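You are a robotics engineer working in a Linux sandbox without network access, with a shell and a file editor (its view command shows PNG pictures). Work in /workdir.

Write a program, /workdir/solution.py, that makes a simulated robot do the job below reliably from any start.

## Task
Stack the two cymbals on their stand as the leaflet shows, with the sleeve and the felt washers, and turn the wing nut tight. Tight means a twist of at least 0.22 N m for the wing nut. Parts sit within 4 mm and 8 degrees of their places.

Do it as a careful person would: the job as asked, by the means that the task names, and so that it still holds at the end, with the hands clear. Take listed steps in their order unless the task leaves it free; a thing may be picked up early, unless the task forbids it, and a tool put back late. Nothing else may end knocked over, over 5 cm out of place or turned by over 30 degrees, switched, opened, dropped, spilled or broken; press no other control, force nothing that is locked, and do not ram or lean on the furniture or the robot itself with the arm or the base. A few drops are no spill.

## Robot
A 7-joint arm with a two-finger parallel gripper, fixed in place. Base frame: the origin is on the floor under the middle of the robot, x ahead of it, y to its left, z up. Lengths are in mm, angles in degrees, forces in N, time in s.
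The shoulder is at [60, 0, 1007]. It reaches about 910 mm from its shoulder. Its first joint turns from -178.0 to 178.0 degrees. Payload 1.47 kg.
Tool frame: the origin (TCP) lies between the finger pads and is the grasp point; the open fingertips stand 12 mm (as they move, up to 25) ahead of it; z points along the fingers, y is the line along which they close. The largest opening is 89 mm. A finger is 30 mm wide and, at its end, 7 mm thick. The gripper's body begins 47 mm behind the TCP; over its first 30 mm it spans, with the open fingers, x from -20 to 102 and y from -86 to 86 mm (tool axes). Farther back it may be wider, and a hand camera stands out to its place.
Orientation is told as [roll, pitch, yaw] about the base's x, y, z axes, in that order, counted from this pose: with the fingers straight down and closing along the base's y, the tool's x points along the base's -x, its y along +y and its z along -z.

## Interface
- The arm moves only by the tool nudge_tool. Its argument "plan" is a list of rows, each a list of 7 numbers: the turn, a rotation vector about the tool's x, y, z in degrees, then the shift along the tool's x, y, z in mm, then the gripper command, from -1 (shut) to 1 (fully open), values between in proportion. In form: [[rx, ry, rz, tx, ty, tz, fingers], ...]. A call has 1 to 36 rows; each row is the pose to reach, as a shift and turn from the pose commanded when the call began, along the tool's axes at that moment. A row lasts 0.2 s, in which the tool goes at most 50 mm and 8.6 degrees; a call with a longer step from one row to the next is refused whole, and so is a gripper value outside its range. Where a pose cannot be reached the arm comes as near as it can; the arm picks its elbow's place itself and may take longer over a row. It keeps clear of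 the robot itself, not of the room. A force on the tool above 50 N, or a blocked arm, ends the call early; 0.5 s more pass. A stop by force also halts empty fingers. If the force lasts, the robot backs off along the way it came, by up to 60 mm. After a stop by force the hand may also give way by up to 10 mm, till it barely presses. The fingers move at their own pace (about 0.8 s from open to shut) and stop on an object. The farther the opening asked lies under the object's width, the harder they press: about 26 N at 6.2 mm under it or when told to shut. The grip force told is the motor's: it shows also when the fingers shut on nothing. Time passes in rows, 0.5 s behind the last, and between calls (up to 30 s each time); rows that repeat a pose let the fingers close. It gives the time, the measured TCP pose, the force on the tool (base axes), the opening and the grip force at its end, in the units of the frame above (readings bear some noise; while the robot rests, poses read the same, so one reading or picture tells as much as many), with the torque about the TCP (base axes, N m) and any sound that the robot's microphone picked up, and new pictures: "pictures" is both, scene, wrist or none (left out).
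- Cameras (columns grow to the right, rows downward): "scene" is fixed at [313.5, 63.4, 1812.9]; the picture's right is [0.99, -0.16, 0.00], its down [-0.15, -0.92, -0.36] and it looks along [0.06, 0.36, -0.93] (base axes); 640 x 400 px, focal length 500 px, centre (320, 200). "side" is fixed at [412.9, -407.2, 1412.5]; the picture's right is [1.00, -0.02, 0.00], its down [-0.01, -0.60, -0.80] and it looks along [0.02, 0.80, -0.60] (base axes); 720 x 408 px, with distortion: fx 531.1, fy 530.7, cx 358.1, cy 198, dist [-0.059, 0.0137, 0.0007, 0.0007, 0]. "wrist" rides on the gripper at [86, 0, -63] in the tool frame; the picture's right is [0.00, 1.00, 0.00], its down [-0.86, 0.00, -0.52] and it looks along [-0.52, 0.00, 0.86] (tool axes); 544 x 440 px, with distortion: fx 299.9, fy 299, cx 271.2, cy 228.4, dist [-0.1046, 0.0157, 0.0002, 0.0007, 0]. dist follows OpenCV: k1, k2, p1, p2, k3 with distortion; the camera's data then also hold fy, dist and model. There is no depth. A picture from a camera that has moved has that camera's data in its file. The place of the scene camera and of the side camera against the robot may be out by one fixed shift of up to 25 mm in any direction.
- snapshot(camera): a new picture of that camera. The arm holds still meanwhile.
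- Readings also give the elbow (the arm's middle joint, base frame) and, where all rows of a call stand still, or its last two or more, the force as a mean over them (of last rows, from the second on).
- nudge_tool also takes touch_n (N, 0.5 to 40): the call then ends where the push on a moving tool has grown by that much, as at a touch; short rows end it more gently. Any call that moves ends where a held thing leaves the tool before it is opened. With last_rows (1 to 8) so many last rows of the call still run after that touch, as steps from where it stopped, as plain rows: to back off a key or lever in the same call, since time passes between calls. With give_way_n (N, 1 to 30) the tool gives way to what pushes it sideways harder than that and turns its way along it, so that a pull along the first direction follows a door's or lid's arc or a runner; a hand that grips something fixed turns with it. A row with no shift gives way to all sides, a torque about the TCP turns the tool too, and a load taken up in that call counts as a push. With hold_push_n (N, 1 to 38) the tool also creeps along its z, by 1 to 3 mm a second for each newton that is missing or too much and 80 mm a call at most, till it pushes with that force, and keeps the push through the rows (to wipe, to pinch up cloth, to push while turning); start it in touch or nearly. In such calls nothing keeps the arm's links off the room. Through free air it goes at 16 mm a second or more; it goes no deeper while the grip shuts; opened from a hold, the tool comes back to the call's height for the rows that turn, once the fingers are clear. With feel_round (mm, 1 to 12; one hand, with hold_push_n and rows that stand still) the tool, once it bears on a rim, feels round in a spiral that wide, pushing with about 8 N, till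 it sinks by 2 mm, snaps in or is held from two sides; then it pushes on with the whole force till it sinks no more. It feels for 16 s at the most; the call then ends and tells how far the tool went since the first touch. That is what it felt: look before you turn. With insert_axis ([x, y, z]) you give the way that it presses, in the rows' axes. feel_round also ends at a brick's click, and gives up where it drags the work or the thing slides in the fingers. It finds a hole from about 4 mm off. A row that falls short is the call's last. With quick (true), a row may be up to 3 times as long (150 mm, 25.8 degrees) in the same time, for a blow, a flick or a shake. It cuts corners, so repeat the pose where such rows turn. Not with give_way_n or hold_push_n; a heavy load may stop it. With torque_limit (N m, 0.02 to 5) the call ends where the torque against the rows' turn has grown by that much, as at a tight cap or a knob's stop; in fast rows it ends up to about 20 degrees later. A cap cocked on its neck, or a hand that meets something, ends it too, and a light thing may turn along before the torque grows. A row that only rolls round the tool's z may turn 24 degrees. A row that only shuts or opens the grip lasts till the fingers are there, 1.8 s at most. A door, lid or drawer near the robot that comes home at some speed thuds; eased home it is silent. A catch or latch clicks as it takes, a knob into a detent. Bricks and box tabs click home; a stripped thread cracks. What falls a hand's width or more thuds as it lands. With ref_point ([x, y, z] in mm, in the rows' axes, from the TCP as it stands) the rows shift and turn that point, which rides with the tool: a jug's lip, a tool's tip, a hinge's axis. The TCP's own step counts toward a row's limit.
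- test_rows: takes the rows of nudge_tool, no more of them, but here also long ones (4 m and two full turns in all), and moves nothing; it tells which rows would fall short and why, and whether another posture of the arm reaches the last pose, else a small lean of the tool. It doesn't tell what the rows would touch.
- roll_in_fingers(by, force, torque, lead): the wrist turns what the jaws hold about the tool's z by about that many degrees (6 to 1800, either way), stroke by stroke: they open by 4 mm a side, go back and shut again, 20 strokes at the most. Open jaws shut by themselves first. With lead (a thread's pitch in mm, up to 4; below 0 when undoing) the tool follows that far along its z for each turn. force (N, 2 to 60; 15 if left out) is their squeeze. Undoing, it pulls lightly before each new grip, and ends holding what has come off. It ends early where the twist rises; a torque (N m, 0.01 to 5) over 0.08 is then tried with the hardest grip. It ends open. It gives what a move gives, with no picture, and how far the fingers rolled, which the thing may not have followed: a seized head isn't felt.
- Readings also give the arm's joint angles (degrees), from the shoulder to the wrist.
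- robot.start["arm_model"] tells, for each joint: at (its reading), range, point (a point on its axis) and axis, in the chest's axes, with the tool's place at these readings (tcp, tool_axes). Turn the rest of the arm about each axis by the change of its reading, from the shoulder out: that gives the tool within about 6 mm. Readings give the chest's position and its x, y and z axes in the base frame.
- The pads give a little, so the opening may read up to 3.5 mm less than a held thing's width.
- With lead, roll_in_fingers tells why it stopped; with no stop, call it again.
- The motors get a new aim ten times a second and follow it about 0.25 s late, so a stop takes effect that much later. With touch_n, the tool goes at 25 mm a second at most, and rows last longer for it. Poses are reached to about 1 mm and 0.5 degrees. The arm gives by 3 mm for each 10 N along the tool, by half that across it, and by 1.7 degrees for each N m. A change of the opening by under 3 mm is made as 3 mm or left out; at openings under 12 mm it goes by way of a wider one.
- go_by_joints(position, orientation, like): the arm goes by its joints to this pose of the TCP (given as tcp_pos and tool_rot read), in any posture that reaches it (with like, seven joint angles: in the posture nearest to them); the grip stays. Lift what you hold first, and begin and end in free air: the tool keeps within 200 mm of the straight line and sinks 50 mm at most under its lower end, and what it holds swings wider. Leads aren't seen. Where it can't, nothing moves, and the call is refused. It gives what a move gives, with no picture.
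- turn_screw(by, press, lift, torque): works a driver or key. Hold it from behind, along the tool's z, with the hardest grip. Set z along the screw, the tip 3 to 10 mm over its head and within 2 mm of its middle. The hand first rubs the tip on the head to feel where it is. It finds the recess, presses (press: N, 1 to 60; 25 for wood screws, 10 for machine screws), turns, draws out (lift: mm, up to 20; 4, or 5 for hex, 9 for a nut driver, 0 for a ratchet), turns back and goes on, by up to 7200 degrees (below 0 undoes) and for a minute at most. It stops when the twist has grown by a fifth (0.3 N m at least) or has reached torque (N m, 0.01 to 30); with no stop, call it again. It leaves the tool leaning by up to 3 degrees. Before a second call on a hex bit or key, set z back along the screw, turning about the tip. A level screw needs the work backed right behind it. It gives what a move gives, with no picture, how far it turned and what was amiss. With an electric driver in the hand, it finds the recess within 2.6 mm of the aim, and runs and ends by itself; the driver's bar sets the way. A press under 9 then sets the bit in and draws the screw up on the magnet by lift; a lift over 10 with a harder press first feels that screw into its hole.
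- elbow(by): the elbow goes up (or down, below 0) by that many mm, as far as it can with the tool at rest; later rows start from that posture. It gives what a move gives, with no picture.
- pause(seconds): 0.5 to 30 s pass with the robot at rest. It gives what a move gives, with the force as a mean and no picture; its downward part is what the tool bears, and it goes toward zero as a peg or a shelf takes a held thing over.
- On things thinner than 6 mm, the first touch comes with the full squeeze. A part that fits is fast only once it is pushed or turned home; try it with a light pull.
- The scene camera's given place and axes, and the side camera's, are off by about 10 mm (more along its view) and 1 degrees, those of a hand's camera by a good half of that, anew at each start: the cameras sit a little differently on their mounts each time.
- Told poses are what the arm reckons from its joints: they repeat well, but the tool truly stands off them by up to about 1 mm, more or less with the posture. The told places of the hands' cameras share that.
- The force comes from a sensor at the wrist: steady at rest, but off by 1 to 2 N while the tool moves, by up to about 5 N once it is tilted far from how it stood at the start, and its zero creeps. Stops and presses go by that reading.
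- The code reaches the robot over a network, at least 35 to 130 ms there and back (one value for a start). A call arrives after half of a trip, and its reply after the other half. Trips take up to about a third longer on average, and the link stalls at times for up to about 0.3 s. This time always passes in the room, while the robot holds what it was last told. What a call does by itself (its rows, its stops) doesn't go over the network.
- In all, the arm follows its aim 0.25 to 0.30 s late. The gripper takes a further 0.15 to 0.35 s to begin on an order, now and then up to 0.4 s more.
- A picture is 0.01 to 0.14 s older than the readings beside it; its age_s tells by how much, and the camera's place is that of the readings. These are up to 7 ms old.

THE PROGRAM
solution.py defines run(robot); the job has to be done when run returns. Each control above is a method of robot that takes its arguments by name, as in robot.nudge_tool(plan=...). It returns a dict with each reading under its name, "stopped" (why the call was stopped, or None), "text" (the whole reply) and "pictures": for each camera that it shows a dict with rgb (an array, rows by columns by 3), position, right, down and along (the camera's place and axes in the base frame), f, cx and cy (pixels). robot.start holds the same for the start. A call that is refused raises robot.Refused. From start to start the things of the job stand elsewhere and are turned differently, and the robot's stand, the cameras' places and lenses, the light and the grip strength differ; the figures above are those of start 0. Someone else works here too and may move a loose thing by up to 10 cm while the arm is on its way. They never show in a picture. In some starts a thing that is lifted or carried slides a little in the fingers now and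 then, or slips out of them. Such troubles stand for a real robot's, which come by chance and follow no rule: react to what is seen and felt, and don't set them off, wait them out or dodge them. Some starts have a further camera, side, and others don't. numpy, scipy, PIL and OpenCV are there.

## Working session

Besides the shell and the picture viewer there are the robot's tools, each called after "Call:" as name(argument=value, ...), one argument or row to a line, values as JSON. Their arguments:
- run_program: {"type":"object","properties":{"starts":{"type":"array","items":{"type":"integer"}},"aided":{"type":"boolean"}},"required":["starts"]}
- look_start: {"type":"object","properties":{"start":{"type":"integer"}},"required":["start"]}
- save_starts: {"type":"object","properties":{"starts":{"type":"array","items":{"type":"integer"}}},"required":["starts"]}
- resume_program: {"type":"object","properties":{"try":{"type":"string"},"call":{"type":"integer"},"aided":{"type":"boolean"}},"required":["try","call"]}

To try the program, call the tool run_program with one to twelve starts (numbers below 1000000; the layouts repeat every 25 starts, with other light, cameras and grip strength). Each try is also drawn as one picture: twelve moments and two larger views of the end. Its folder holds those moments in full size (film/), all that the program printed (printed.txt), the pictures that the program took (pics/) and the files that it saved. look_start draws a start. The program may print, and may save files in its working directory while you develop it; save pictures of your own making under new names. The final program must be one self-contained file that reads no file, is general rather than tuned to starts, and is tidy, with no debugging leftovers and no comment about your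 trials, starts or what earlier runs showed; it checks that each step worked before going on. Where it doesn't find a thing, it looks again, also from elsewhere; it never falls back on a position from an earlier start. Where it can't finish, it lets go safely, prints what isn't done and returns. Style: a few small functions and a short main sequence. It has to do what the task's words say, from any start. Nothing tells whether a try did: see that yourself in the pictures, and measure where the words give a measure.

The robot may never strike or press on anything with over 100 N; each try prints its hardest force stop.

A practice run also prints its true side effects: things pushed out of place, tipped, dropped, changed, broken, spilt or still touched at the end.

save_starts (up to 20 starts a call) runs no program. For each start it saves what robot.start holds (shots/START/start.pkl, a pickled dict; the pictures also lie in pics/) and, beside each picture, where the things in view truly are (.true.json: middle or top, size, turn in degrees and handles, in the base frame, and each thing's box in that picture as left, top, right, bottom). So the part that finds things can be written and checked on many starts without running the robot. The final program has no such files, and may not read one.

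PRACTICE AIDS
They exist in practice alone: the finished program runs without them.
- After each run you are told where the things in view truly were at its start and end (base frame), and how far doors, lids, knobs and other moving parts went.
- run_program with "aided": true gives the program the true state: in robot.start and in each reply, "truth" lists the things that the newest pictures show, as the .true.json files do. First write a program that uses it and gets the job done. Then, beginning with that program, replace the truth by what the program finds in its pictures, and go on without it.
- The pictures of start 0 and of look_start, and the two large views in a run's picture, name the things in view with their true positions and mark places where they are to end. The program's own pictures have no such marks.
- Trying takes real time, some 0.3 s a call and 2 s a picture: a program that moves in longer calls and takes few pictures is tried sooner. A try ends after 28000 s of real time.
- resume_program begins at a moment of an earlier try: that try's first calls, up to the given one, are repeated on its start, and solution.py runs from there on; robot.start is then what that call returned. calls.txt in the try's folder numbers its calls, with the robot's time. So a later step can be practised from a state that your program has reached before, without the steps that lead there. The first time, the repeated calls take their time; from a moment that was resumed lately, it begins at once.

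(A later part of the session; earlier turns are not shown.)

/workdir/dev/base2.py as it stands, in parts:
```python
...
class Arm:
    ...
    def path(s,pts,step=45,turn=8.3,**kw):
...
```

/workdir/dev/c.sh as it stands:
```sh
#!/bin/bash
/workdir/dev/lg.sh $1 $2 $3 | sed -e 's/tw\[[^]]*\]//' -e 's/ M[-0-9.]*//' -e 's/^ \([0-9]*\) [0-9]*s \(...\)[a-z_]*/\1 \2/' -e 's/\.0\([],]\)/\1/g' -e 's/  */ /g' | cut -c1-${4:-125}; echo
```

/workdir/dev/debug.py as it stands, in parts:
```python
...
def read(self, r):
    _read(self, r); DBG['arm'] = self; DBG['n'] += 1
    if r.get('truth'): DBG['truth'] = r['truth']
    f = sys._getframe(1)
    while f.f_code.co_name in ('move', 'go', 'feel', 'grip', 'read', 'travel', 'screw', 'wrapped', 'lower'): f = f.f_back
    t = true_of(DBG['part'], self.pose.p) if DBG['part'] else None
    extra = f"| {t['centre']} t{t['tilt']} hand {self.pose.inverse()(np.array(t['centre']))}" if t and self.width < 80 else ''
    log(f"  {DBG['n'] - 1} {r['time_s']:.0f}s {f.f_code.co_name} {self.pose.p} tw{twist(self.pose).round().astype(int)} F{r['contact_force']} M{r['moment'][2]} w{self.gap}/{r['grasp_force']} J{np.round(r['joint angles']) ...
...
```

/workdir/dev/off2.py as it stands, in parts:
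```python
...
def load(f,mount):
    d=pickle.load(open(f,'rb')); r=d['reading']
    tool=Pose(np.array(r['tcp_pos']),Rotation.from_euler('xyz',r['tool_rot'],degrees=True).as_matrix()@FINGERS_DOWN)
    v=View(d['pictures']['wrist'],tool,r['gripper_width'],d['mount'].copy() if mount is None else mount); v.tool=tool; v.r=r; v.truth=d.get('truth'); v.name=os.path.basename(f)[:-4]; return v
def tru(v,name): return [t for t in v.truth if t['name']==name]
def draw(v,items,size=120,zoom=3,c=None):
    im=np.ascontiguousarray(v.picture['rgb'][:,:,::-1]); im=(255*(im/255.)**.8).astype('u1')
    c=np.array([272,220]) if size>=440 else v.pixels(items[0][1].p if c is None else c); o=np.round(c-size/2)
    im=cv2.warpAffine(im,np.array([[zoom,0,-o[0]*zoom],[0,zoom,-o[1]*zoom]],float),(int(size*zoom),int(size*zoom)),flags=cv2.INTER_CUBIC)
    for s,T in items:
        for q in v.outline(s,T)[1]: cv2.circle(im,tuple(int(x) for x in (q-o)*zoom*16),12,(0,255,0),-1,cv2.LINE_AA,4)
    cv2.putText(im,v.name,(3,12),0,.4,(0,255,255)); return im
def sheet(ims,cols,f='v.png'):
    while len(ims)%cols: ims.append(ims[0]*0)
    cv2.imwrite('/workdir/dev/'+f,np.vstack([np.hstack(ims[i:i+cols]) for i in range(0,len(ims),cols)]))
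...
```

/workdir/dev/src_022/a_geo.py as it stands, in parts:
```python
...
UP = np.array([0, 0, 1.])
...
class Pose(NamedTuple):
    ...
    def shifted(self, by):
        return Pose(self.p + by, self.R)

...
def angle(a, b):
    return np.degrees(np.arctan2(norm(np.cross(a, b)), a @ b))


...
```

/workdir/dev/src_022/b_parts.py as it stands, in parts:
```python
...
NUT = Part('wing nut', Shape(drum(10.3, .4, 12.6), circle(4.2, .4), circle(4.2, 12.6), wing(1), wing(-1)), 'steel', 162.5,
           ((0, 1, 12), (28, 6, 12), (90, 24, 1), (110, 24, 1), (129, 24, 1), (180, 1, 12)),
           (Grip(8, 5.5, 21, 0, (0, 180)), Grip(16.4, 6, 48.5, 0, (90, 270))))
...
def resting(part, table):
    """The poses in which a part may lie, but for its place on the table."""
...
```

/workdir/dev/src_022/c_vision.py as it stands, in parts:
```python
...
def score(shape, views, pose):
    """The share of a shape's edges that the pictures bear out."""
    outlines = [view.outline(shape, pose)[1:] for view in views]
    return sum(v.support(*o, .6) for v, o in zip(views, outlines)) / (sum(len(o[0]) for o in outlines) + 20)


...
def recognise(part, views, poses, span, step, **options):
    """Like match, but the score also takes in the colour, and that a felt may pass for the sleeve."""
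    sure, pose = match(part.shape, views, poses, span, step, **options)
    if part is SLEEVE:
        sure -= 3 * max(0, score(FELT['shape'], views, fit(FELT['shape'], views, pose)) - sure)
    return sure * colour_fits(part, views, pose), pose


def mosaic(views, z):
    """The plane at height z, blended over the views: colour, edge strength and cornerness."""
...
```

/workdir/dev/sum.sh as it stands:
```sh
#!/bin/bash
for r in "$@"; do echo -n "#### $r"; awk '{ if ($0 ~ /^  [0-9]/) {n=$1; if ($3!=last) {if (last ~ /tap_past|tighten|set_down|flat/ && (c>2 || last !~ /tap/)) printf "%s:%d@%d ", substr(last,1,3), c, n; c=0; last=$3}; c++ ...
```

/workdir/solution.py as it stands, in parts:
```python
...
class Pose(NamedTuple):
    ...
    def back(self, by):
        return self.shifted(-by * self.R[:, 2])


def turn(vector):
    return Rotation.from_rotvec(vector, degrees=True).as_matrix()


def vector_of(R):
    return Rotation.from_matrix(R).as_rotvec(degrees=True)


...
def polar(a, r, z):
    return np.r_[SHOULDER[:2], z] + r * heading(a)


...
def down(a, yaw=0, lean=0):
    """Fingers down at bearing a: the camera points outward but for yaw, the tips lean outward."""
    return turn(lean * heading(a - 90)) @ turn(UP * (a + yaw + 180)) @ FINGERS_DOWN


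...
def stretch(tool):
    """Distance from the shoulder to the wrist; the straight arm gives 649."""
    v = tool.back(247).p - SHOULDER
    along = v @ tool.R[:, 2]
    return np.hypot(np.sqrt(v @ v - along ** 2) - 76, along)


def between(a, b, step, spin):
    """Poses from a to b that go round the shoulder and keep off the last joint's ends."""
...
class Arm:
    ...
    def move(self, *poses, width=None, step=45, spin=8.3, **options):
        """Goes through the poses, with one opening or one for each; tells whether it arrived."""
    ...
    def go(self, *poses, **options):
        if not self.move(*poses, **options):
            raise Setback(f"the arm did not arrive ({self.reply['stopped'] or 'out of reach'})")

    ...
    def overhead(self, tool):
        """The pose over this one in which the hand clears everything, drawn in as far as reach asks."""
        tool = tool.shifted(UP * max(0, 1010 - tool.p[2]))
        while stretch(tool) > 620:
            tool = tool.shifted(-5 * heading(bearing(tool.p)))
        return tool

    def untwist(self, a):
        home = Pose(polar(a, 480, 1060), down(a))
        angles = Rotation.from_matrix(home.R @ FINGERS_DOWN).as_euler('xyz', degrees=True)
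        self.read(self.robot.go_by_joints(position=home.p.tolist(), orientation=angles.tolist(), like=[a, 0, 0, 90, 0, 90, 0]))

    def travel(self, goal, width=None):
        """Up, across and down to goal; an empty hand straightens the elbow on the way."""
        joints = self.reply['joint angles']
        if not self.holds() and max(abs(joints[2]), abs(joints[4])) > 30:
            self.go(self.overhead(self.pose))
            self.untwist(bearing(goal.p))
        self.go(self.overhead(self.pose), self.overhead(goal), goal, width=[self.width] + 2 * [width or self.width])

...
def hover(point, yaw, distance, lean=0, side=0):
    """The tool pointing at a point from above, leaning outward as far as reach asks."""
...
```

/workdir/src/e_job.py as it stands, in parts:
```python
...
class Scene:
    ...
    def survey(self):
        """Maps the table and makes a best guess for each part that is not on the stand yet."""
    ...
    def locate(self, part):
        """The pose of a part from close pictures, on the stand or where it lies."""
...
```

```bash
cd /workdir; dev/sum.sh 023_start{107,116,119,110,106,118,101,102}; grep -h "^follow" runs/023_start{107,116}/log.txt | cut -c1-100
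```

```text
#### 023_start107
sleeve: r.81 [ 0.2 -0.2 19. ] tap:12@67 r.60 
red: r.85 [-1.2 -0.3 20.8] r.72 
large: r.78 [ 1.2 4.1 99.9] tap:10@142 r.73 
first: r.80 [-0.2 0.2 20. ] r.74 
small: r.80 [ 0.4 1.4 72.6] r.61 
second: r.80 [ 0.1 -0.3 19.4] r.70 
wing: r.51 [ 0.8 -0.1 14.9] tap:12@302 r.54 tig:105@416 r.48 
#### 023_start116
sleeve: r.72 [ 1.1 -1.5 21.2] r.58 
red: r.85 [ 0.5 -1.8 21.7] r.72 
large: r.78 [ 0.7 3.9 100. ] r.73 
first: r.80 [ 0.2 -1.4 22.2] r.69 
small: !!the arm did not arrive (out of reach)@176 r.76 [-1.5 1.3 74.7] r.58 
second: r.78 [ 0.4 -1.4 22.1] r.66 
wing: !!the arm did not arrive (out of reach)@262 r.47 set:4@290 r.54 [ 2.3 1.6 16.1] r.47 tig:67@388 r.47 !!moved@394 
#### 023_start119
sleeve: r.74 [-1.6 -0.4 20.2] tap:10@65 r.58 
red: r.87 [-17.1 -6.5 263.3] !!SLIPOUT@86 r.00 !!NOTTHERE@92 r.86 [-0.9 0. 19.6] r.70 
large: r.76 [-0.9 2.5 96.8] r.68 !!moved@177 
first: r.80 [-0.9 -0.7 20.1] r.72 
small: r.77 [-0.8 0.5 72.5] r.56 
second: r.78 [-1.8 -0.4 20.1] r.68 
wing: r.48 !!the fingers did not get the wing nut@305 r.47 [ 2.3 -1. 14.7] r.54 tig:86@430 r.44 
#### 023_start110
sleeve: r.74 set:4@53 r.79 [-0.8 0. 22.9] r.62 
red: r.85 [-1.6 -0.2 21.8] r.71 
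large: r.77 [ 0.4 3.3 96.9] r.75 !!moved@152 
first: r.81 [-1. -0.4 21.3] r.73 
small: r.78 [ 1.6 2.1 73.3] r.61 
second: r.78 [ 0.8 148. 134.7] !!SLIPOUT@244 r.00 !!NOTTHERE@250 r.83 [-0.1 -0.2 21.7] r.69 
wing: r.51 [-1.2 0.2 17.5] tap:4@319 r.55 tig:74@402 r.45 
#### 023_start106
sleeve: r.79 [-1.6 -0.1 19.7] tap:12@67 r.59 
red: r.88 !!the fingers did not get the red felt@87 r.88 [-2.3 0.1 19.5] r.73 
large: r.81 [-1.3 4. 97.3] r.74 
first: r.82 [-0.3 0.1 20.2] r.74 
small: r.79 [-0.6 1.3 72.4] r.60 
second: r.79 [-0.4 0.3 19.9] r.68 
wing: r.36 !!the arm did not arrive (out of reach)@295 set:4@301 r.04 !!NOTTHERE@305 r.29 !!the fingers did not get the wing nut@324 r.28 !!the fingers did not get the wing nut@350 r.26 !!NOTTHERE@368 r.25 !!NOTTHERE@387 r.18 !!NOTTHERE@406 r.28 !!the fingers did not get the wing nut@432 r.23 !!NOTTHERE@450 r.23 !!NOTTHERE@469 r.29 !!the fingers did not get the wing nut@493 r.18 !!NOTTHERE@511 r.28 !!the fingers did not get the wing nut@530 r.14 !!NOTTHERE@549 r.25 !!NOTTHERE@568 r.17 !!NOTTHERE@587 
#### 023_start118
sleeve: r.75 [ 0.4 0.5 16.7] r.58 
red: r.83 !!the fingers did not get the red felt@81 r.84 [-0.4 0.3 21. ] r.70 
large: r.78 [ 2.2 3.8 98.6] r.74 
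first: r.77 [-12.7 -80.8 263.8] !!SLIPOUT@181 r.00 !!NOTTHERE@187 r.76 [ 0.1 0.3 21.7] r.71 
small: r.77 [-0.1 1.8 74.3] r.59 
second: r.00 !!NOTTHERE@280 r.50 !!the fingers did not get the second black felt@297 r.50 !!the fingers did not get the second black felt@314 r.00 !!NOTTHERE@333 r.50 !!the fingers did not get the second black felt@352 r.50 !!the fingers did not get the second black felt@371 r.00 !!NOTTHERE@390 r.48 !!the fingers did not get the second black felt@407 r.50 !!the fingers did not get the second black felt@426 r.00 !!NOTTHERE@445 r.49 !!the fingers did not get the second black felt@462 r.49 !!the fingers did not get the second black felt@481 r.00 !!NOTTHERE@502 r.50 !!the fingers did not get the second black felt@521 r.50 !!the fingers did not get the second black felt@540 r.00 !!NOTTHERE@559 
#### 023_start101
sleeve: r.77 [-0.1 0.3 20.9] r.59 
red: r.80 [ 0.2 0. 20.2] r.73 
large: r.79 [-0.8 4. 99.2] r.74 !!moved@138 
first: r.78 [ 0.5 0.3 20.6] r.72 
small: r.79 [-0.4 1.8 72.8] r.59 
second: r.78 [ 2.2 0.5 21.6] r.67 
wing: r.52 !!the fingers did not get the wing nut@264 r.51 !!SLIPOUT@291 r.28 !!the fingers did not get the wing nut@307 r.22 !!NOTTHERE@326 r.51 set:4@357 !!the arm did not arrive (stopped in row 3: the arm was blocked (arm nea@357 r.55 set:4@389 r.52 [ 1.1 0.1 16.7] r.54 tig:72@488 r.51 
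#### 023_start102
sleeve: r.75 [ 0.1 -0.4 20.4] tap:10@91 r.58 
red: r.85 [-0.1 -0.2 20.6] r.71 
large: r.76 [-0.4 4.4 97.8] r.71 
first: r.81 [-0.2 -0.3 20.2] r.71 
small: !!the arm did not arrive (out of reach)@214 r.79 [ 0.1 2. 71.7] r.60 
second: r.77 [-0.4 -0.5 20.6] r.68 
wing: r.56 set:4@316 r.49 [-0.6 0.1 17.1] tap:10@344 r.57 tig:66@421 r.54 
follow False [482.4 363.  739.7] score 0.74 fit [ 0.1 -0.4  0. ]
follow False [482.4 363.  739.7] score 0.74 fit [ 0.1 -0.2 -0. ]
follow False [482.4 363.  739.7] score 0.70 fit [-0.4 -0.5 -0. ]
follow False [482.4 363.  739.7] score 0.73 fit [-0.5  0.2 -0. ]
follow False [482.4 363.  739.7] score 0.50 fit [-1.3  2.5 -0. ]
follow False [482.4 363.  739.7] score 0.71 fit [-0.3 -0.1 -0. ]
follow False [482.4 363.  739.7] score 0.67 fit [-0.7 -0.6 -0. ]
follow False [482.4 363.  739.7] score 0.72 fit [ 0.2 -0.6 -0. ]
follow False [482.4 363.  739.7] score 0.55 fit [-0.7  0.8 -0. ]
follow False [482.4 363.  739.7] score 0.65 fit [-0.1 -0.5 -0. ]
follow False [482.4 363.  739.7] score 0.63 fit [-0.5 -0.3 -0. ]
follow False [482.4 363.  739.7] score 0.66 fit [ 0.3 -0.5 -0. ]
follow False [482.4 363.  739.7] score 0.61 fit [-0.3 -0.5 -0. ]
follow False [482.4 363.  739.7] score 0.47 fit [-0.2  0.3 -0. ]
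follow False [626.1 301.4 740.7] score 0.73 fit [0.2 0.1 0. ]
follow False [626.1 301.4 740.7] score 0.76 fit [ 0.1 -0.2  0. ]
follow False [626.1 301.4 740.7] score 0.70 fit [-0.2 -0.3  0. ]
follow False [626.1 301.4 740.7] score 0.81 fit [-0.1  0.2  0. ]
follow False [626.1 301.4 740.7] score 0.59 fit [-0.4 -0.2 -0. ]
follow False [626.1 301.4 740.7] score 0.69 fit [ 0.  -0.7 -0. ]
follow False [626.1 301.4 740.7] score 0.66 fit [-0.2 -1.2 -0. ]
follow False [626.1 301.4 740.7] score 0.72 fit [ 0.1 -0.8  0. ]
follow False [626.1 301.4 740.7] score 0.25 fit [-1.  -2.6 -0. ]
follow False [626.1 301.4 740.7] score 0.64 fit [-0.1 -0.9 -0. ]
follow False [626.1 301.4 740.7] score 0.57 fit [-0.8 -1.2 -0. ]
follow False [626.1 301.4 740.7] score 0.67 fit [ 0.1 -0.7 -0. ]
follow False [626.1 301.4 740.7] score 0.63 fit [ 0.  -0.9 -0. ]
follow True [625.9 300.4 740.7] score 0.53 fit [ 0.  0. -0.]
```

```bash
cd /workdir; L(){ awk -v a=$2 -v b=$3 '{ if ($0 ~ /^  [0-9]/) n=$1; if (n>=a && n<=b) print }' runs/023_start$1/log.txt | sed -e 's/  */ /g' -e 's/ M[-0-9.]*//' | cut -c1-175; echo; }; L 116 170 177; L 116 256 263;  L 102 210 215; L 106 286 305
```

```text
 170 307s look_from [614.7 321.8 958.3] tw[-16 -14 -77] F[0.0, 0.1, -0.6] w88.9/0.0 J[ 3 -22 80 -66] 
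 172 310s look_from [626.6 301.2 970. ] tw[0 0 0] F[0.4, 0.0, -0.2] w88.9/0.1 J[-3 2 77 -1] 
 174 313s look_from [637.3 280.4 956.9] tw[ 16 -14 77] F[0.4, 0.1, -0.1] w88.9/0.0 J[-12 27 82 63] 
recognise 0.69 [626.5 301.4 870.1] tilt 0.4
located first black felt [626.5 301.3 870.1] err [ 0.5 -2.7 1.1] tilt 0.0/0
follow False [626.1 301.4 740.7] score 0.72 fit [ 0.1 -0.8 0. ]
== small cymbal
 176 316s look_from [ 674.2 251.4 1009.2] tw[ 9 -6 39] F[0.3, 0.2, -0.2] w88.9/0.0 J[ -4 14 102 36] 
SETBACK in locate the arm did not arrive (out of reach)
SETBACK in put_on the arm did not arrive (out of reach)
 177 317s persist [ 672.6 251. 1011.2] tw[ 9 -6 39] F[0.2, 0.2, -0.1] w88.9/0.1 J[ -3 12 101 37] 
== small cymbal

 256 460s look_from [615.6 322.4 957. ] tw[-16 -14 -77] F[0.1, 0.3, -0.6] w88.9/0.2 J[ 9 -26 82 -64] 
 258 463s look_from [625.6 302.1 969.8] tw[0 0 0] F[0.4, 0.6, -0.7] w88.9/0.1 J[ 3 -2 78 1] 
 260 466s look_from [637.9 280.1 957.9] tw[ 16 -14 77] F[0.3, 0.3, -0.2] w88.9/0.1 J[-4 23 81 66] 
recognise 0.66 [626.6 301. 883.9] tilt 0.5
located second black felt [626.6 301.1 883.8] err [ 0.6 -1.9 0.8] tilt 0.0/0
follow False [626.1 301.4 740.7] score 0.67 fit [ 0.1 -0.7 -0. ]
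== wing nut
 262 470s look_from [ 667.1 262.1 1008.8] tw[ 7 -5 25] F[0.2, -0.2, -0.3] w88.9/0.1 J[ 1 7 104 24] 
SETBACK in locate the arm did not arrive (out of reach)
SETBACK in put_on the arm did not arrive (out of reach)
 263 471s persist [ 665.9 261.5 1010.9] tw[ 7 -5 25] F[0.1, -0.1, -0.1] w88.9/0.1 J[ 1 7 105 24] 
== wing nut

 210 354s look_from [616.4 320.8 971.4] tw[0 0 0] F[-0.1, 0.1, 0.0] w88.3/0.1 J[-4 2 78 -1] 
 212 357s look_from [629.3 301.3 956.5] tw[ 16 -14 77] F[-0.1, 0.2, -0.1] w88.3/0.1 J[-12 28 82 63] 
recognise 0.71 [617. 321. 869.5] tilt 0.5
located first black felt [617. 321. 869.6] err [1. 0. 0.6] tilt 0.0/0
follow False [616.7 321.2 740.5] score 0.72 fit [-0.1 -0.4 -0. ]
== small cymbal
 214 361s look_from [ 683. 244.1 1008.7] tw[ 6 -2 20] F[0.0, 0.0, -0.4] w88.3/0.1 J[ 0 6 103 18] 
SETBACK in locate the arm did not arrive (out of reach)
SETBACK in put_on the arm did not arrive (out of reach)
 215 362s persist [ 681.9 244.3 1014. ] tw[ 6 -2 20] F[-0.2, 0.1, -0.1] w88.3/0.2 J[ 0 6 103 18] 
== small cymbal

 286 517s look_from [660.3 321.8 896.2] tw[ 0 0 -70] F[0.1, 0.0, -0.8] w88.8/0.0 J[ 14 -11 75 -65] 
 288 520s look_from [659.9 322. 893.3] tw[0 0 0] F[0.2, -0.1, -0.7] w88.8/0.0 J[ 3 -2 74 1] 
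 290 523s look_from [659.8 322.5 895.3] tw[ 0 1 70] F[0.5, 0.3, -0.7] w88.8/0.1 J[-9 7 73 67] 
recognise 0.36 [660. 321.3 748.9] tilt 86.3
located wing nut [660. 321.3 748.9] err [ 1. 0.5 -0.3] tilt 86.3/90
 292 528s pick_small [656.1 334.5 838.2] tw[-1 -6 75] F[0.5, -0.1, -1.0] w60.8/0.1 J[-7 9 80 71] | [651.0, 329.0, 750.0] t90 hand [ 6.4 0.6 88.3]
 293 530s pick_small [651.8 335.4 793. ] tw[-1 -6 75] F[0.4, 0.1, -0.9] w60.8/0.0 J[-7 9 73 71] | [651.0, 329.0, 750.0] t90 hand [ 6.9 1.7 42.9]
 294 533s pick_small [648.4 333.7 765.8] tw[-1 -6 75] F[0.3, 0.1, -0.6] w60.8/0.0 J[-7 9 70 70] | [651.0, 329.0, 750.0] t90 hand [ 6.2 0.2 15.5]
 295 535s pick_small [650.2 334.5 773.6] tw[-1 -6 75] F[-0.7, -1.1, 9.3] w30.4/21.2 J[-7 9 70 71] | [649.0, 326.0, 755.0] t86 hand [ 6.3 5.4 18.7]
SETBACK in put_on the arm did not arrive (out of reach)
 296 537s persist [648.3 333.7 795.4] tw[-1 -6 75] F[0.2, -0.2, -1.2] w13.2/1.1 J[-7 9 73 71] stopped in row 1: the held thing left the tool; the commanded pose is now the mea
 297 544s set_down [349.9 477.3 796.8] tw[ 0 0 -6] F[0.4, 0.0, -0.6] w0.0/17.6 J[ 13 -10 44 1] | [658.0, 314.0, 750.0] t90 hand [-14.8 348.2 48. ]
 298 547s set_down [350. 476.8 764.4] tw[ 0 0 -6] F[0.1, -0.2, -0.3] w0.0/18.0 J[ 11 -10 40 1] TOUCH | [658.0, 314.0, 750.0] t90 hand [-14.4 348. 15.6]
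 299 549s set_down [350.2 477.1 765.1] tw[ 0 0 -6] F[1.4, 0.0, 1.2] w13.6/0.0 J[ 11 -10 40 1] | [658.0, 314.0, 750.0] t90 hand [-14.7 348. 16.3]
 300 550s set_down [349.4 476.3 835. ] tw[ 0 0 -6] F[0.5, 0.2, -0.4] w14.0/0.1 J[13 -8 49 -1] | [658.0, 314.0, 750.0] t90 hand [-13.9 348.1 86.2]
== wing nut
 301 554s look_from [350.2 477.3 859.5] tw[ 0 0 -70] F[0.5, 0.3, -0.3] w88.8/0.0 J[ 21 -11 53 -63] 
 303 556s look_from [350.5 476.8 859. ] tw[0 0 0] F[0.4, 0.1, -1.0] w88.8/0.0 J[ 9 -4 52 2] 
 305 559s look_from [349.5 476.9 860.3] tw[ 0 0 70] F[0.6, 0.3, -0.9] w88.8/0.1 J[-1 1 53 69] 
recognise 0.04 [371.2 479.6 754.4] tilt 109.6
SETBACK in locate the wing nut was not where it was expected
SETBACK in put_on the wing nut was not where it was expected
```

```bash
cd /workdir; L(){ awk -v a=$2 -v b=$3 '{ if ($0 ~ /^  [0-9]/) n=$1; if (n>=a && n<=b) print }' runs/023_start$1/log.txt | sed -e 's/  */ /g' -e 's/ M[-0-9.]*//' | grep -v look_from | cut -c1-175; echo; }; L 119 296 305; L 101 256 264;  L 101 283 307; L 101 350 358; L 118 290 297
```

```text
recognise 0.48 [697.7 32.4 747.5] tilt 1.2
located wing nut [697.5 32.5 747.5] err [ 0.5 -0.5 -2. ] tilt 0.0/0
 300 530s pick_small [697.7 32. 845. ] tw[ 0 0 -30] F[0.3, 0.4, 0.4] w30.4/0.1 J[ 2 -2 60 -29] | [697.0, 33.0, 761.0] t0 hand [ 0.2 -1.5 84. ]
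 301 531s pick_small [696.4 32. 799.6] tw[ 0 0 -30] F[0.6, 0.4, -0.2] w30.4/0.1 J[ 2 -2 54 -29] | [672.0, 67.0, 761.0] t0 hand [ -1.8 -42.5 38.7]
 302 533s pick_small [698.1 33.1 776.5] tw[ 0 0 -30] F[1.1, -0.2, 0.7] w30.4/0.2 J[ 2 -2 52 -29] | [643.0, 106.0, 761.0] t0 hand [ -7.2 -91.1 15.6]
 303 535s pick_small [698.1 33.1 776.5] tw[ 0 0 -30] F[1.2, -0.1, 0.5] w0.0/21.1 J[ 2 -2 52 -29] | [643.0, 106.0, 761.0] t0 hand [ -7.2 -91.1 15.6]
 304 536s pick_small [698.1 33.1 776.5] tw[ 0 0 -30] F[1.1, -0.1, 0.7] w29.9/0.1 J[ 2 -2 52 -29] | [643.0, 106.0, 761.0] t0 hand [ -7.2 -91.1 15.6]
 305 538s pick_small [697.7 32.4 844.9] tw[ 0 0 -30] F[0.9, 0.6, 0.4] w29.9/0.0 J[ 2 -2 60 -29] | [643.0, 106.0, 761.0] t0 hand [ -6.3 -91.9 83.4]
SETBACK in put_on the fingers did not get the wing nut

recognise 0.52 [768.2 97.2 746.9] tilt 34.6
located wing nut [768.2 97.2 746.9] err [1.5 0.2 0.4] tilt 34.6/37
 258 452s pick_small [772.9 61.6 845.7] tw[ 19 12 -24] F[0.0, 0.4, 1.8] w60.8/0.1 J[ 9 16 62 -37] | [771.0, 92.0, 756.0] t37 hand [-12. -2.1 93.9]
 259 453s pick_small [778. 77.6 802. ] tw[ 18 12 -23] F[0.2, 0.4, 2.2] w60.8/0.1 J[ 9 16 58 -37] | [771.0, 92.0, 756.0] t37 hand [-11.9 -3.3 47.1]
 260 456s pick_small [777.7 88.6 775.9] tw[ 19 12 -22] F[0.4, 0.2, 0.4] w60.8/0.0 J[ 10 16 56 -37] | [771.0, 92.0, 756.0] t37 hand [-9.5 -0.8 19. ]
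 261 457s pick_small [772.5 61.9 842.4] tw[ 19 12 -24] F[0.5, 0.7, 0.8] w60.8/0.0 J[ 10 15 62 -37] | [771.0, 92.0, 756.0] t37 hand [-10.7 -2.2 90.8]
 262 460s pick_small [766.4 105.8 802.6] tw[-14 23 58] F[1.0, 1.8, 2.4] w32.8/0.2 J[-33 5 47 66] | [771.0, 92.0, 756.0] t37 hand [-7.8 4.6 48. ]
 263 463s pick_small [770.3 89.8 771.4] tw[-14 23 57] F[0.2, 0.5, 0.4] w32.8/0.1 J[-32 5 45 66] | [771.0, 92.0, 756.0] t37 hand [-7.7 -2.2 13.3]
 264 464s pick_small [754. 118.1 838.9] tw[-14 22 60] F[0.3, 0.2, 0.6] w32.8/0.1 J[-34 3 51 67] | [771.0, 92.0, 756.0] t37 hand [-7.4 1.4 88.2]
SETBACK in put_on the fingers did not get the wing nut

recognise 0.51 [768.1 97. 747. ] tilt 34.4
located wing nut [768.1 97. 747. ] err [1.5 0.2 0.5] tilt 34.4/37
 286 503s pick_small [774.1 63.7 847.1] tw[ 18 11 -25] F[0.7, 0.1, 2.6] w60.5/0.3 J[ -6 28 66 -42] | [771.0, 92.0, 756.0] t37 hand [-12.5 -1.1 94.6]
 287 505s pick_small [776.1 77.8 799. ] tw[ 18 11 -23] F[0.1, 0.1, 0.8] w60.5/0.2 J[ -5 28 62 -42] | [771.0, 92.0, 756.0] t37 hand [-8.5 -3. 44.7]
 288 507s pick_small [779.3 88.2 777.5] tw[ 18 11 -23] F[0.4, 0.3, 0.9] w60.5/0.1 J[ -5 29 60 -42] | [771.0, 92.0, 756.0] t37 hand [-10.8 -1.8 20.7]
 289 509s pick_small [779.2 88. 777.5] tw[ 18 11 -23] F[0.4, 0.1, 1.0] w46.0/26.7 J[ -5 29 60 -42] | [772.0, 92.0, 756.0] t36 hand [-9.7 -1.4 20.8]
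 290 511s pick_small [777.5 79.5 801.6] tw[ 18 11 -23] F[0.0, 0.2, 0.4] w38.6/1.4 J[ -8 31 62 -43] | [768.0, 87.0, 756.0] t33 hand [-16.1 0.8 44.3]
 291 512s pick_small [777.5 78.5 802.8] tw[ 18 11 -23] F[0.3, 0.3, 1.0] w19.5/1.6 J[ -8 31 62 -43] stopped in row 1: the held thing left the tool; the commanded pose is now th
SETBACK in put_on the arm did not arrive (stopped in row 1: the held thing left the tool; the commanded pose is now the measured one)
 292 514s persist [777.3 78.2 832.8] tw[ 18 11 -23] F[0.5, 0.2, 0.4] w0.0/22.8 J[ -8 30 65 -42] | [768.0, 87.0, 756.0] t33 hand [-23.2 7.9 73.9]
== wing nut
survey wing nu[157. 835. 748.]
recognise 0.28 [176.4 857.7 759.8] tilt 89.9
located wing nut [176.4 857.7 759.8] err [-599.8 778.8 3.8] tilt 89.9/33
SETBACK in put_on the fingers did not get the wing nut

 350 621s pick_small [768.6 86.3 774. ] tw[-10 16 56] F[0.3, 0.1, 0.2] w20.7/26.6 J[ -8 -12 50 69] | [768.0, 87.0, 756.0] t33 hand [-6.4 -0.3 16.9]
 351 623s pick_small [764.3 93. 797.9] tw[-10 16 56] F[0.3, 0.1, -0.1] w20.7/27.0 J[ -8 -12 52 69] | [763.0, 94.0, 780.0] t33 hand [-7. 0.1 16.6]
 352 624s pick_small [755.7 103.8 841.2] tw[-10 16 57] F[0.3, 0.4, -0.2] w20.7/27.1 J[ -8 -12 55 69] | [755.0, 104.0, 823.0] t33 hand [-6.1 0.1 17.1]
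 353 632s set_down [295.8 381. 794.5] tw[ 1 62 -2] F[0.5, 0.5, 0.2] w20.7/27.1 J[134 -6 -83 40] | [302.0, 391.0, 781.0] t11 hand [-6.3 0.3 16.7]
 354 635s set_down [294.8 381.1 767.1] tw[ 1 62 -1] F[0.7, 0.3, 1.2] w20.7/27.1 J[138 -2 -86 41] TOUCH | [301.0, 391.0, 753.0] t11 hand [-6.9 0.3 17. ]
 355 636s set_down [294.8 381.1 767.1] tw[ 1 62 -1] F[0.8, 0.4, 0.5] w34.7/0.0 J[138 -2 -86 41] | [303.0, 393.0, 752.0] t0 hand [-6.5 1.1 19.8]
 356 637s set_down [263.5 326.9 800.9] tw[ 1 62 -2] F[0.3, 0.1, 0.7] w34.7/0.2 J[136 -3 -94 40] | [303.0, 393.0, 752.0] t0 hand [-6.6 0.8 91. ]
== wing nut
SETBACK in locate the arm did not arrive (stopped in row 3: the arm was blocked (arm near the robot's body); the commanded pose is now the measured one)
SETBACK in put_on the arm did not arrive (stopped in row 3: the arm was blocked (arm near the robot's body); the commanded pose is now the measured one)
 358 641s persist [265.2 328.2 893.2] tw[ 1 62 -2] F[0.1, 0.5, 0.3] w34.7/0.0 J[156 -6 -68 3] | [303.0, 393.0, 752.0] t0 hand [-89.7 -0.9 132.4]
== wing nut

survey second [486. 381. 742.] wing nu[859. -26. 757.]
recognise 0.50 [484.2 378.8 739.4] tilt 2.7
located second black felt [483.9 378.7 739.3] err [-1.1 -1.3 -0.7] tilt 0.0/0
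SETBACK in put_on the fingers did not get the second black felt
```

```bash
cd /workdir; grep "^survey\|^recognise" runs/023_start106/log.txt | tail -30 | cut -c1-70 | paste - - | head -16; ls runs/023_start106/*survey.pkl | xargs -n1 basename | tr '\n' ' ' | cut -c1-400; cat > dev/t10.py <<'E'
exec(open('/workdir/dev/off2.py').read())
run=sys.argv[1]; fs=sorted(glob.glob(f'/workdir/runs/{run}/*survey.pkl'))
ims=[]
for k in map(int,sys.argv[2:]):
    vs=[load(f,None) for f in fs[5*k:5*k+5]]
    col,edges,corner=mosaic(vs,749)
    im=np.hstack([col[100:400,100:450,::-1].clip(0,255),np.dstack([corner[100:400,100:450]*500]*3).clip(0,255)]).astype('u1')
    ims.append(cv2.resize(im,None,fx=1.6,fy=1.6))
sheet(ims,1)
E
python3 dev/t10.py 023_start106 1 2
```

```text
recognise 0.36 [660.  321.3 748.9] tilt 86.3	recognise 0.04 [371.2 479.6 754.4] tilt 109.6
survey wing nu[250. 865. 762.]	recognise 0.29 [272.7 889.8 758.6] tilt 85.5
survey wing nu[653. 326. 753.]	recognise 0.28 [651.7 323.2 750.8] tilt 89.7
survey wing nu[668. 309. 744.]	recognise 0.26 [665.2 311.6 742.7] tilt 18.0
survey wing nu[250. 862. 737.]	recognise 0.25 [274.7 885.4 738.6] tilt 0.7
survey wing nu[249. 472. 737.]	recognise 0.18 [244.6 469.1 752.1] tilt 120.8
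survey wing nu[507. 715. 755.]	recognise 0.28 [520.6 707.1 753.6] tilt 106.8
survey wing nu[522. 718. 757.]	recognise 0.23 [536.1 698.9 744. ] tilt 77.1
survey wing nu[422. 378. 749.]	recognise 0.23 [422.9 401.  757.1] tilt 85.7
survey wing nu[427. 700. 756.]	recognise 0.29 [427.6 701.4 746.9] tilt 100.0
survey wing nu[224. 466. 758.]	recognise 0.18 [203.7 485.8 746.4] tilt 78.3
survey wing nu[236. 887. 755.]	recognise 0.28 [257.4 906.3 746.4] tilt 84.8
survey wing nu[287. 660. 750.]	recognise 0.14 [284.5 666.3 760.8] tilt 90.0
survey wing nu[496. 736. 753.]	recognise 0.25 [503.  717.2 762.9] tilt 104.3
survey wing nu[324. 669. 762.]	recognise 0.17 [312.6 693.4 753. ] tilt 104.2
028_survey.pkl 030_survey.pkl 032_survey.pkl 034_survey.pkl 036_survey.pkl 090_survey.pkl 092_survey.pkl 094_survey.pkl 096_survey.pkl 098_survey.pkl 309_survey.pkl 311_survey.pkl 313_survey.pkl 315_survey.pkl 317_survey.pkl 328_survey.pkl 330_survey.pkl 332_survey.pkl 334_survey.pkl 336_survey.pkl 355_survey.pkl 357_survey.pkl 359_survey.pkl 361_survey.pkl 363_survey.pkl 372_survey.pkl 374_survey
```

View /workdir/dev/v.png

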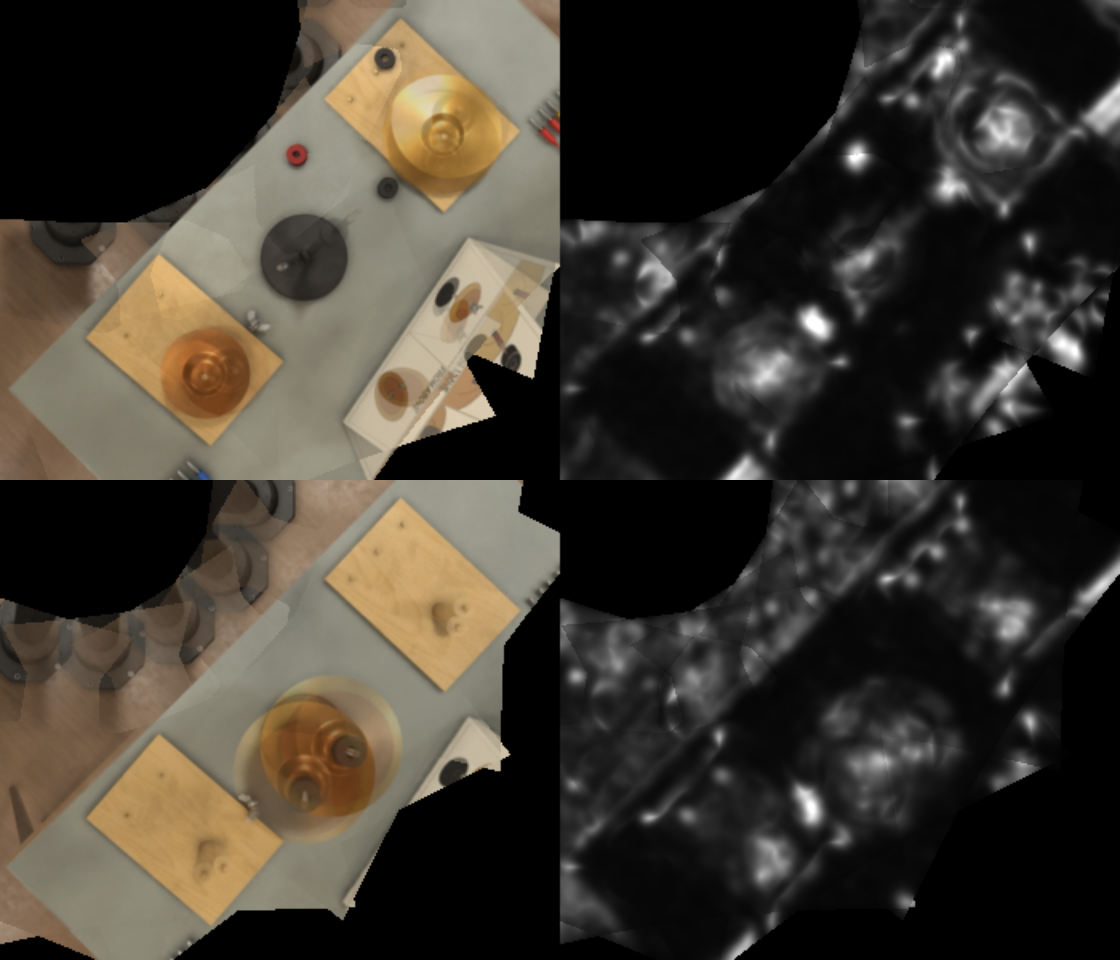

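```bash
cd /workdir; cat > dev/t11.py <<'E'
exec(open('/workdir/dev/off2.py').read())
ims=[]
for arg in sys.argv[1:]:
    run,n=arg.split(':'); fs=[f for f in sorted(glob.glob(f'/workdir/runs/{run}/*locate.pkl')) if int(os.path.basename(f)[:3])>=int(n)][:3]
    vs=[load(f,None) for f in fs]; t=tru(vs[0],'wing nut')[0]; c=np.array(t['centre'])
    t0=time.time(); s,p=recognise(NUT,vs,[q.shifted(c*[1,1,0]) for q in resting(NUT,740.3)],24,2,tries=12)
    print(arg,round(s,2),p(UP*11.5)-c,angle(p.R[:,2],UP),t['tilt'],p.R[2].round(2),[round(score(NUT.shape,[v],p),2) for v in vs],time.time()-t0)
    ims+=[draw(v,[(NUT.shape,p)],110,2.4,c) for v in vs]+[draw(vs[1],[],110,2.4,c)]
sheet(ims,4)
E
python3 dev/t11.py 023_start106:286 023_start106:338 023_start106:364 023_start101:252
```

```text
023_start106:286 0.34 [ 0.95849427  0.50450165 -0.1503217 ] 86.11853584939225 90 [-0.24  0.97  0.07] [np.float64(0.18), np.float64(0.45), np.float64(0.3)] 1.688582420349121
023_start106:338 0.37 [0.09426136 0.43239816 0.26597299] 88.56518610119899 90 [0.2  0.98 0.03] [np.float64(0.24), np.float64(0.49), np.float64(0.31)] 1.691640853881836
023_start106:364 0.26 [15.81484357 -6.3063511   4.0101661 ] 17.63374978997956 90 [ 0.12 -0.28  0.95] [np.float64(0.4), np.float64(0.18), np.float64(0.15)] 1.6475932598114014
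023_start101:252 0.5 [1.43355627 0.23072894 0.19300499] 33.392030202061754 37 [0.55 0.02 0.83] [np.float64(0.4), np.float64(0.46), np.float64(0.5)] 1.675429105758667
```

View /workdir/dev/v.png

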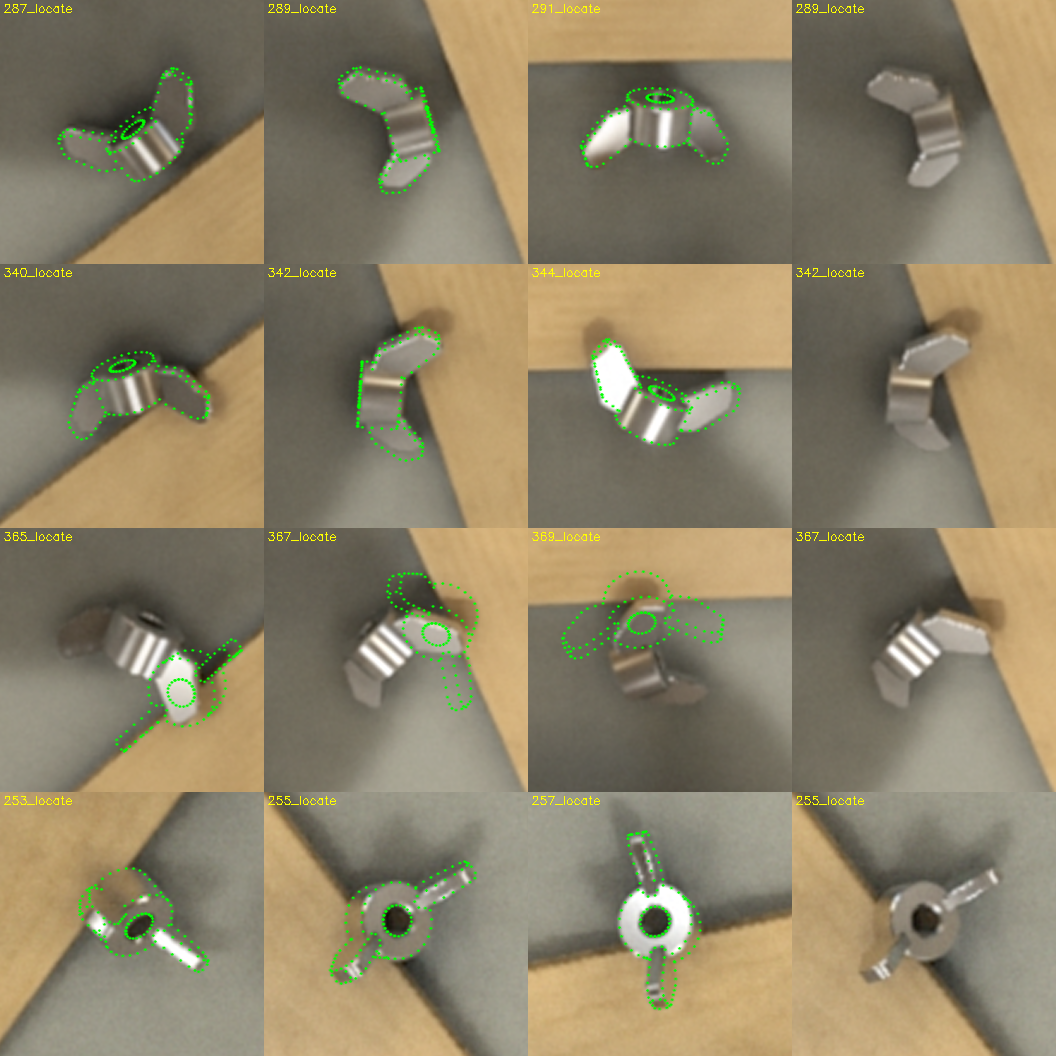

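```bash
cd /workdir; cp solution.py dev/sol_023.py; cat src/[a-d]_*.py > solution.py; cat >> solution.py <<'E'
def run(robot):
    np.set_printoptions(precision=1, suppress=True, linewidth=200)
    arm = Arm(robot); arm.go(arm.overhead(arm.pose)); arm.untwist(20)
    def show(t, goal): print(t, (arm.pose.p - goal.p), vector_of(goal.R.T @ arm.pose.R), end=' | ')
    for yaw, side in ((25, 12), (-60, -15)):
        goal = hover(polar(8, 720, 800), yaw, 0, 0, side); print('stretch', round(stretch(goal)))
        arm.travel(Pose(polar(30, 500, 1000), down(30)))
        for g in (goal.back(70), goal.back(25), goal, goal.back(70), goal):
            arm.travel(g) if arm.pose.p[2] > 950 else arm.move(g)
            show('move', g); arm.move(arm.pose); show('rest', g); arm.read(robot.pause(seconds=2)); show('pause', g); print()
    a = Pose(np.array([637.9, 280.1, 957.9]), down(25.9) @ turn([16, -14, 77]))
    b = hover(np.array([855, 166, 820.]), 70, 135)
    print([round(stretch(t)) for t in between(arm.overhead(a), arm.overhead(b), 45, 8.3)])
E
```

```text
(no output)
```

Call:
run_program(
  starts=[101],
)

```text
start 101: the program ran to its end; ended at 58 s after 34 calls; force stops 0; side effects: none; picture: runs/024_start101/film.png
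truly, at the start (base frame, mm): cymbal stand middle [457.0, 346.0, 823.0], turned -32.0 degrees; cymbal sleeve middle [537.0, 15.0, 762.0], turned 131.0 degrees; red felt washer middle [251.0, 457.0, 754.0], turned -137.0 degrees; large cymbal middle [247.0, 609.0, 800.0], turned -44.0 degrees; black felt washer middle [173.0, 395.0, 753.0], turned -164.0 degrees; small cymbal middle [709.0, 190.0, 801.0], turned -49.0 degrees; black felt washer middle [28.0, 616.0, 746.0], turned -6.0 degrees; wing nut middle [771.0, 92.0, 756.0], turned 128.0 degrees; felt board middle [216.0, 577.0, 779.0], turned -44.0 degrees
truly, at the end (base frame, mm): cymbal stand middle [457.0, 346.0, 823.0], turned -32.0 degrees; cymbal sleeve middle [537.0, 15.0, 762.0], turned 131.0 degrees; red felt washer middle [251.0, 457.0, 754.0], turned -137.0 degrees; large cymbal middle [247.0, 609.0, 800.0], turned -44.0 degrees; black felt washer middle [173.0, 395.0, 753.0], turned -164.0 degrees; small cymbal middle [708.0, 189.0, 801.0], turned -47.0 degrees; black felt washer middle [28.0, 616.0, 746.0], turned -6.0 degrees; wing nut middle [771.0, 92.0, 756.0], turned 128.0 degrees; blue synth plug middle [867.0, 152.0, 747.0], turned -45.0 degrees; cymbal board middle [667.0, 153.0, 779.0], turned -49.0 degrees; blue synth plug middle [884.0, 134.0, 747.0], turned -45.0 degrees; green synth plug middle [899.0, 120.0, 747.0], turned -45.0 degrees; green synth plug middle [917.0, 102.0, 747.0], turned -45.0 degrees; white synth plug middle [932.0, 87.0, 747.0], turned -45.0 degrees; white synth plug middle [949.0, 69.0, 747.0], turned -45.0 degrees; blue synth lead middle [957.0, 225.0, 742.0]
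stretch 621
move [2.2 2.1 3. ] [ 0.   0.  -0.5] | rest [2.1 0.9 1.7] [-0.   0.  -0.4] | pause [2.1 1.  1.7] [ 0.   0.  -0.5] | 
move [-0.2  1.   0.9] [-0.1  0.1 -0. ] | rest [-0.4  0.5  0.6] [-0.1  0.1 -0. ] | pause [-0.4  0.5  0.6] [-0.1  0.1 -0. ] | 
move [ 0.7 -0.3 -0.2] [-0.   0.1  0.1] | rest [ 0.8 -0.3  0. ] [-0.   0.1  0.1] | pause [ 0.8 -0.2  0. ] [ 0.   0.1 -0. ] | 
move [-0.9 -0.1 -0.1] [-0.  -0.1  0.2] | rest [-1.   0.  -0.3] [-0.  -0.1  0.2] | pause [-1.   0.  -0.3] [-0.  -0.1  0.2] | 
move [0.3 0.1 0.7] [ 0.1 -0.1  0.2] | rest [0.4 0.4 0. ] [ 0.1 -0.1  0.2] | pause [ 0.3  0.1 -0.1] [ 0.1 -0.1  0.2] | 
stretch 622
move [ 0.3  0.2 -0.5] [-0.1 -0.1 -0.2] | rest [ 0.2  0.5 -0.1] [ 0.1 -0.1 -0.3] | pause [ 0.2  0.5 -0.1] [ 0.1 -0.1 -0.3] | 
move [ 0.2  0.2 -0. ] [ 0.2 -0.1  0.3] | rest [-0.   0.3 -0.4] [ 0.2 -0.1  0.3] | pause [-0.   0.3 -0.3] [ 0.2 -0.1  0.3] | 
move [-0.1  0.4 -0.3] [-0.4  0.1 -0.3] | rest [0.1 0.4 0. ] [-0.3  0.1 -0.3] | pause [0.1 0.4 0. ] [-0.3  0.1 -0.3] | 
move [-0.6 -0.8  0.2] [ 0.1 -0.1  0.3] | rest [-0.4 -0.4  0.4] [ 0.  -0.1  0.3] | pause [-0.4 -0.5  0.3] [ 0.  -0.1  0.3] | 
move [ 1.  -0.1  0.5] [ 0.3  0.2 -0.1] | rest [ 0.5 -0.1  0.1] [ 0.2  0.2 -0.1] | pause [ 0.6 -0.1  0.2] [ 0.2  0.2 -0.1] | 
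[628, 636, 643, 649, 652, 654, 655, 654, 652, 649, 645, 641, 636, 632, 627, 623, 620]
```

```bash
cd /workdir; cp dev/sol_023.py solution.py; cat dev/t8.py | head -30; ls -d runs/01[45]* | xargs -n1 basename | tr '\n' ' '; ls runs/014_start3 | head -40 | tr '\n' ' '
```

```text
exec(open('/workdir/dev/off2.py').read())
ims=[]
for d in RUNS[int(sys.argv[1])::2]:
    t0=time.time(); V=[load(f'{d}/over{k}.pkl',np.zeros(6)) for k in (1,2,3)]
    S=dark_disc(mosaic(V,750)[0]); m=calib(d); V=[load(f'{d}/over{k}.pkl',m) for k in range(5)]
    T={(t['name'],tuple(t['centre'])) for v in V for t in v.truth}
    who=lambda p:min((round(np.hypot(c[0]-p[0],c[1]-p[1])),n.replace('cymbal ','')[:6]) for n,c in T if 'board' not in n)
    col,ed,co=mosaic(V,750); bare,wood,top=surfaces(col,ed,S); print(d[-2:],who(S),end=' ')
    known=grown(grown(bare|wood,45),-30); mask=known&(apart(GRID,S)>95)&(apart(GRID,SHOULDER)<880)
    tiles=[polar(a,r,0) for r in (450,590,730,870) for a in np.arange(-20,110,140*57/r)]
    for part in STACK[2],STACK[4]:
        s,P=match(part.shape,V,[q.shifted(t) for t in tiles for q in resting(part,740)[:2]],72,4,blur=3,tries=4); print('%.2f'%s,who(P.p),round(P.p[2]),colour_fits(part,V,P),end=' ')
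        mask&=apart(GRID,P.p)>part.rim[0]-5
    i=(co==ndimage.maximum_filter(co,11))&mask&(co>.1); o=np.argsort(-co[i])[:16]; P=GRID[i][o]; CO=co[i][o]
    im=col[...,::-1].astype('u1').copy(); im[bare]+=np.array([0,40,0],'u1'); im[wood]//=np.array([1,1,2],'u1'); im[~known]//=3
    for p in P: cv2.circle(im,(int((p[1]+450)/3),int((p[0]+250)/3)),7,(0,0,255))
    ims.append(im); print('t %.1f'%(time.time()-t0)); taken=[]
    for part,n in ((STACK[1],1),(STACK[0],1),(STACK[3],2),(NUT,1)):
        poses=resting(part,740); C=[]
        for p,c in list(zip(P,CO)):
            if any(apart(p,q)<30 for q in taken) or (part is NUT and len(C)>=6): continue
            W=[v for v in V if v.shows((p+UP*750)[None])[0]]
            s,q=match(part.shape,W,[q.shifted(p) for q in poses],18,3,blur=1.5,spans=(3,2,2))
            if colour_fits(part,W,q) and all(apart(q.p,u)>30 for u in taken): C.append((s,q,c))
        C.sort(key=lambda f:-f[0]); U=[]
        for c in C:
            if all(apart(c[1].p,u[1].p)>25 for u in U): U.append(c)
        taken+=[u[1].p for u in U[:n]]
        print('   ',part.name[:6],' | '.join('%.2f c%.2f %d %s'%(c[0],c[2],*who(c[1].p)) for c in U[:4]),'t %.1f'%(time.time()-t0))
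sheet(ims,4,f'v{sys.argv[1]}.png')
014_start31 014_start43 015_start51 015_start52 015_start53 015_start55 015_start58 015_start59 015_start62 015_start63 015_start66 015_start72 015_start73 015_start74 ls: cannot access 'runs/014_start3': No such file or directory
```

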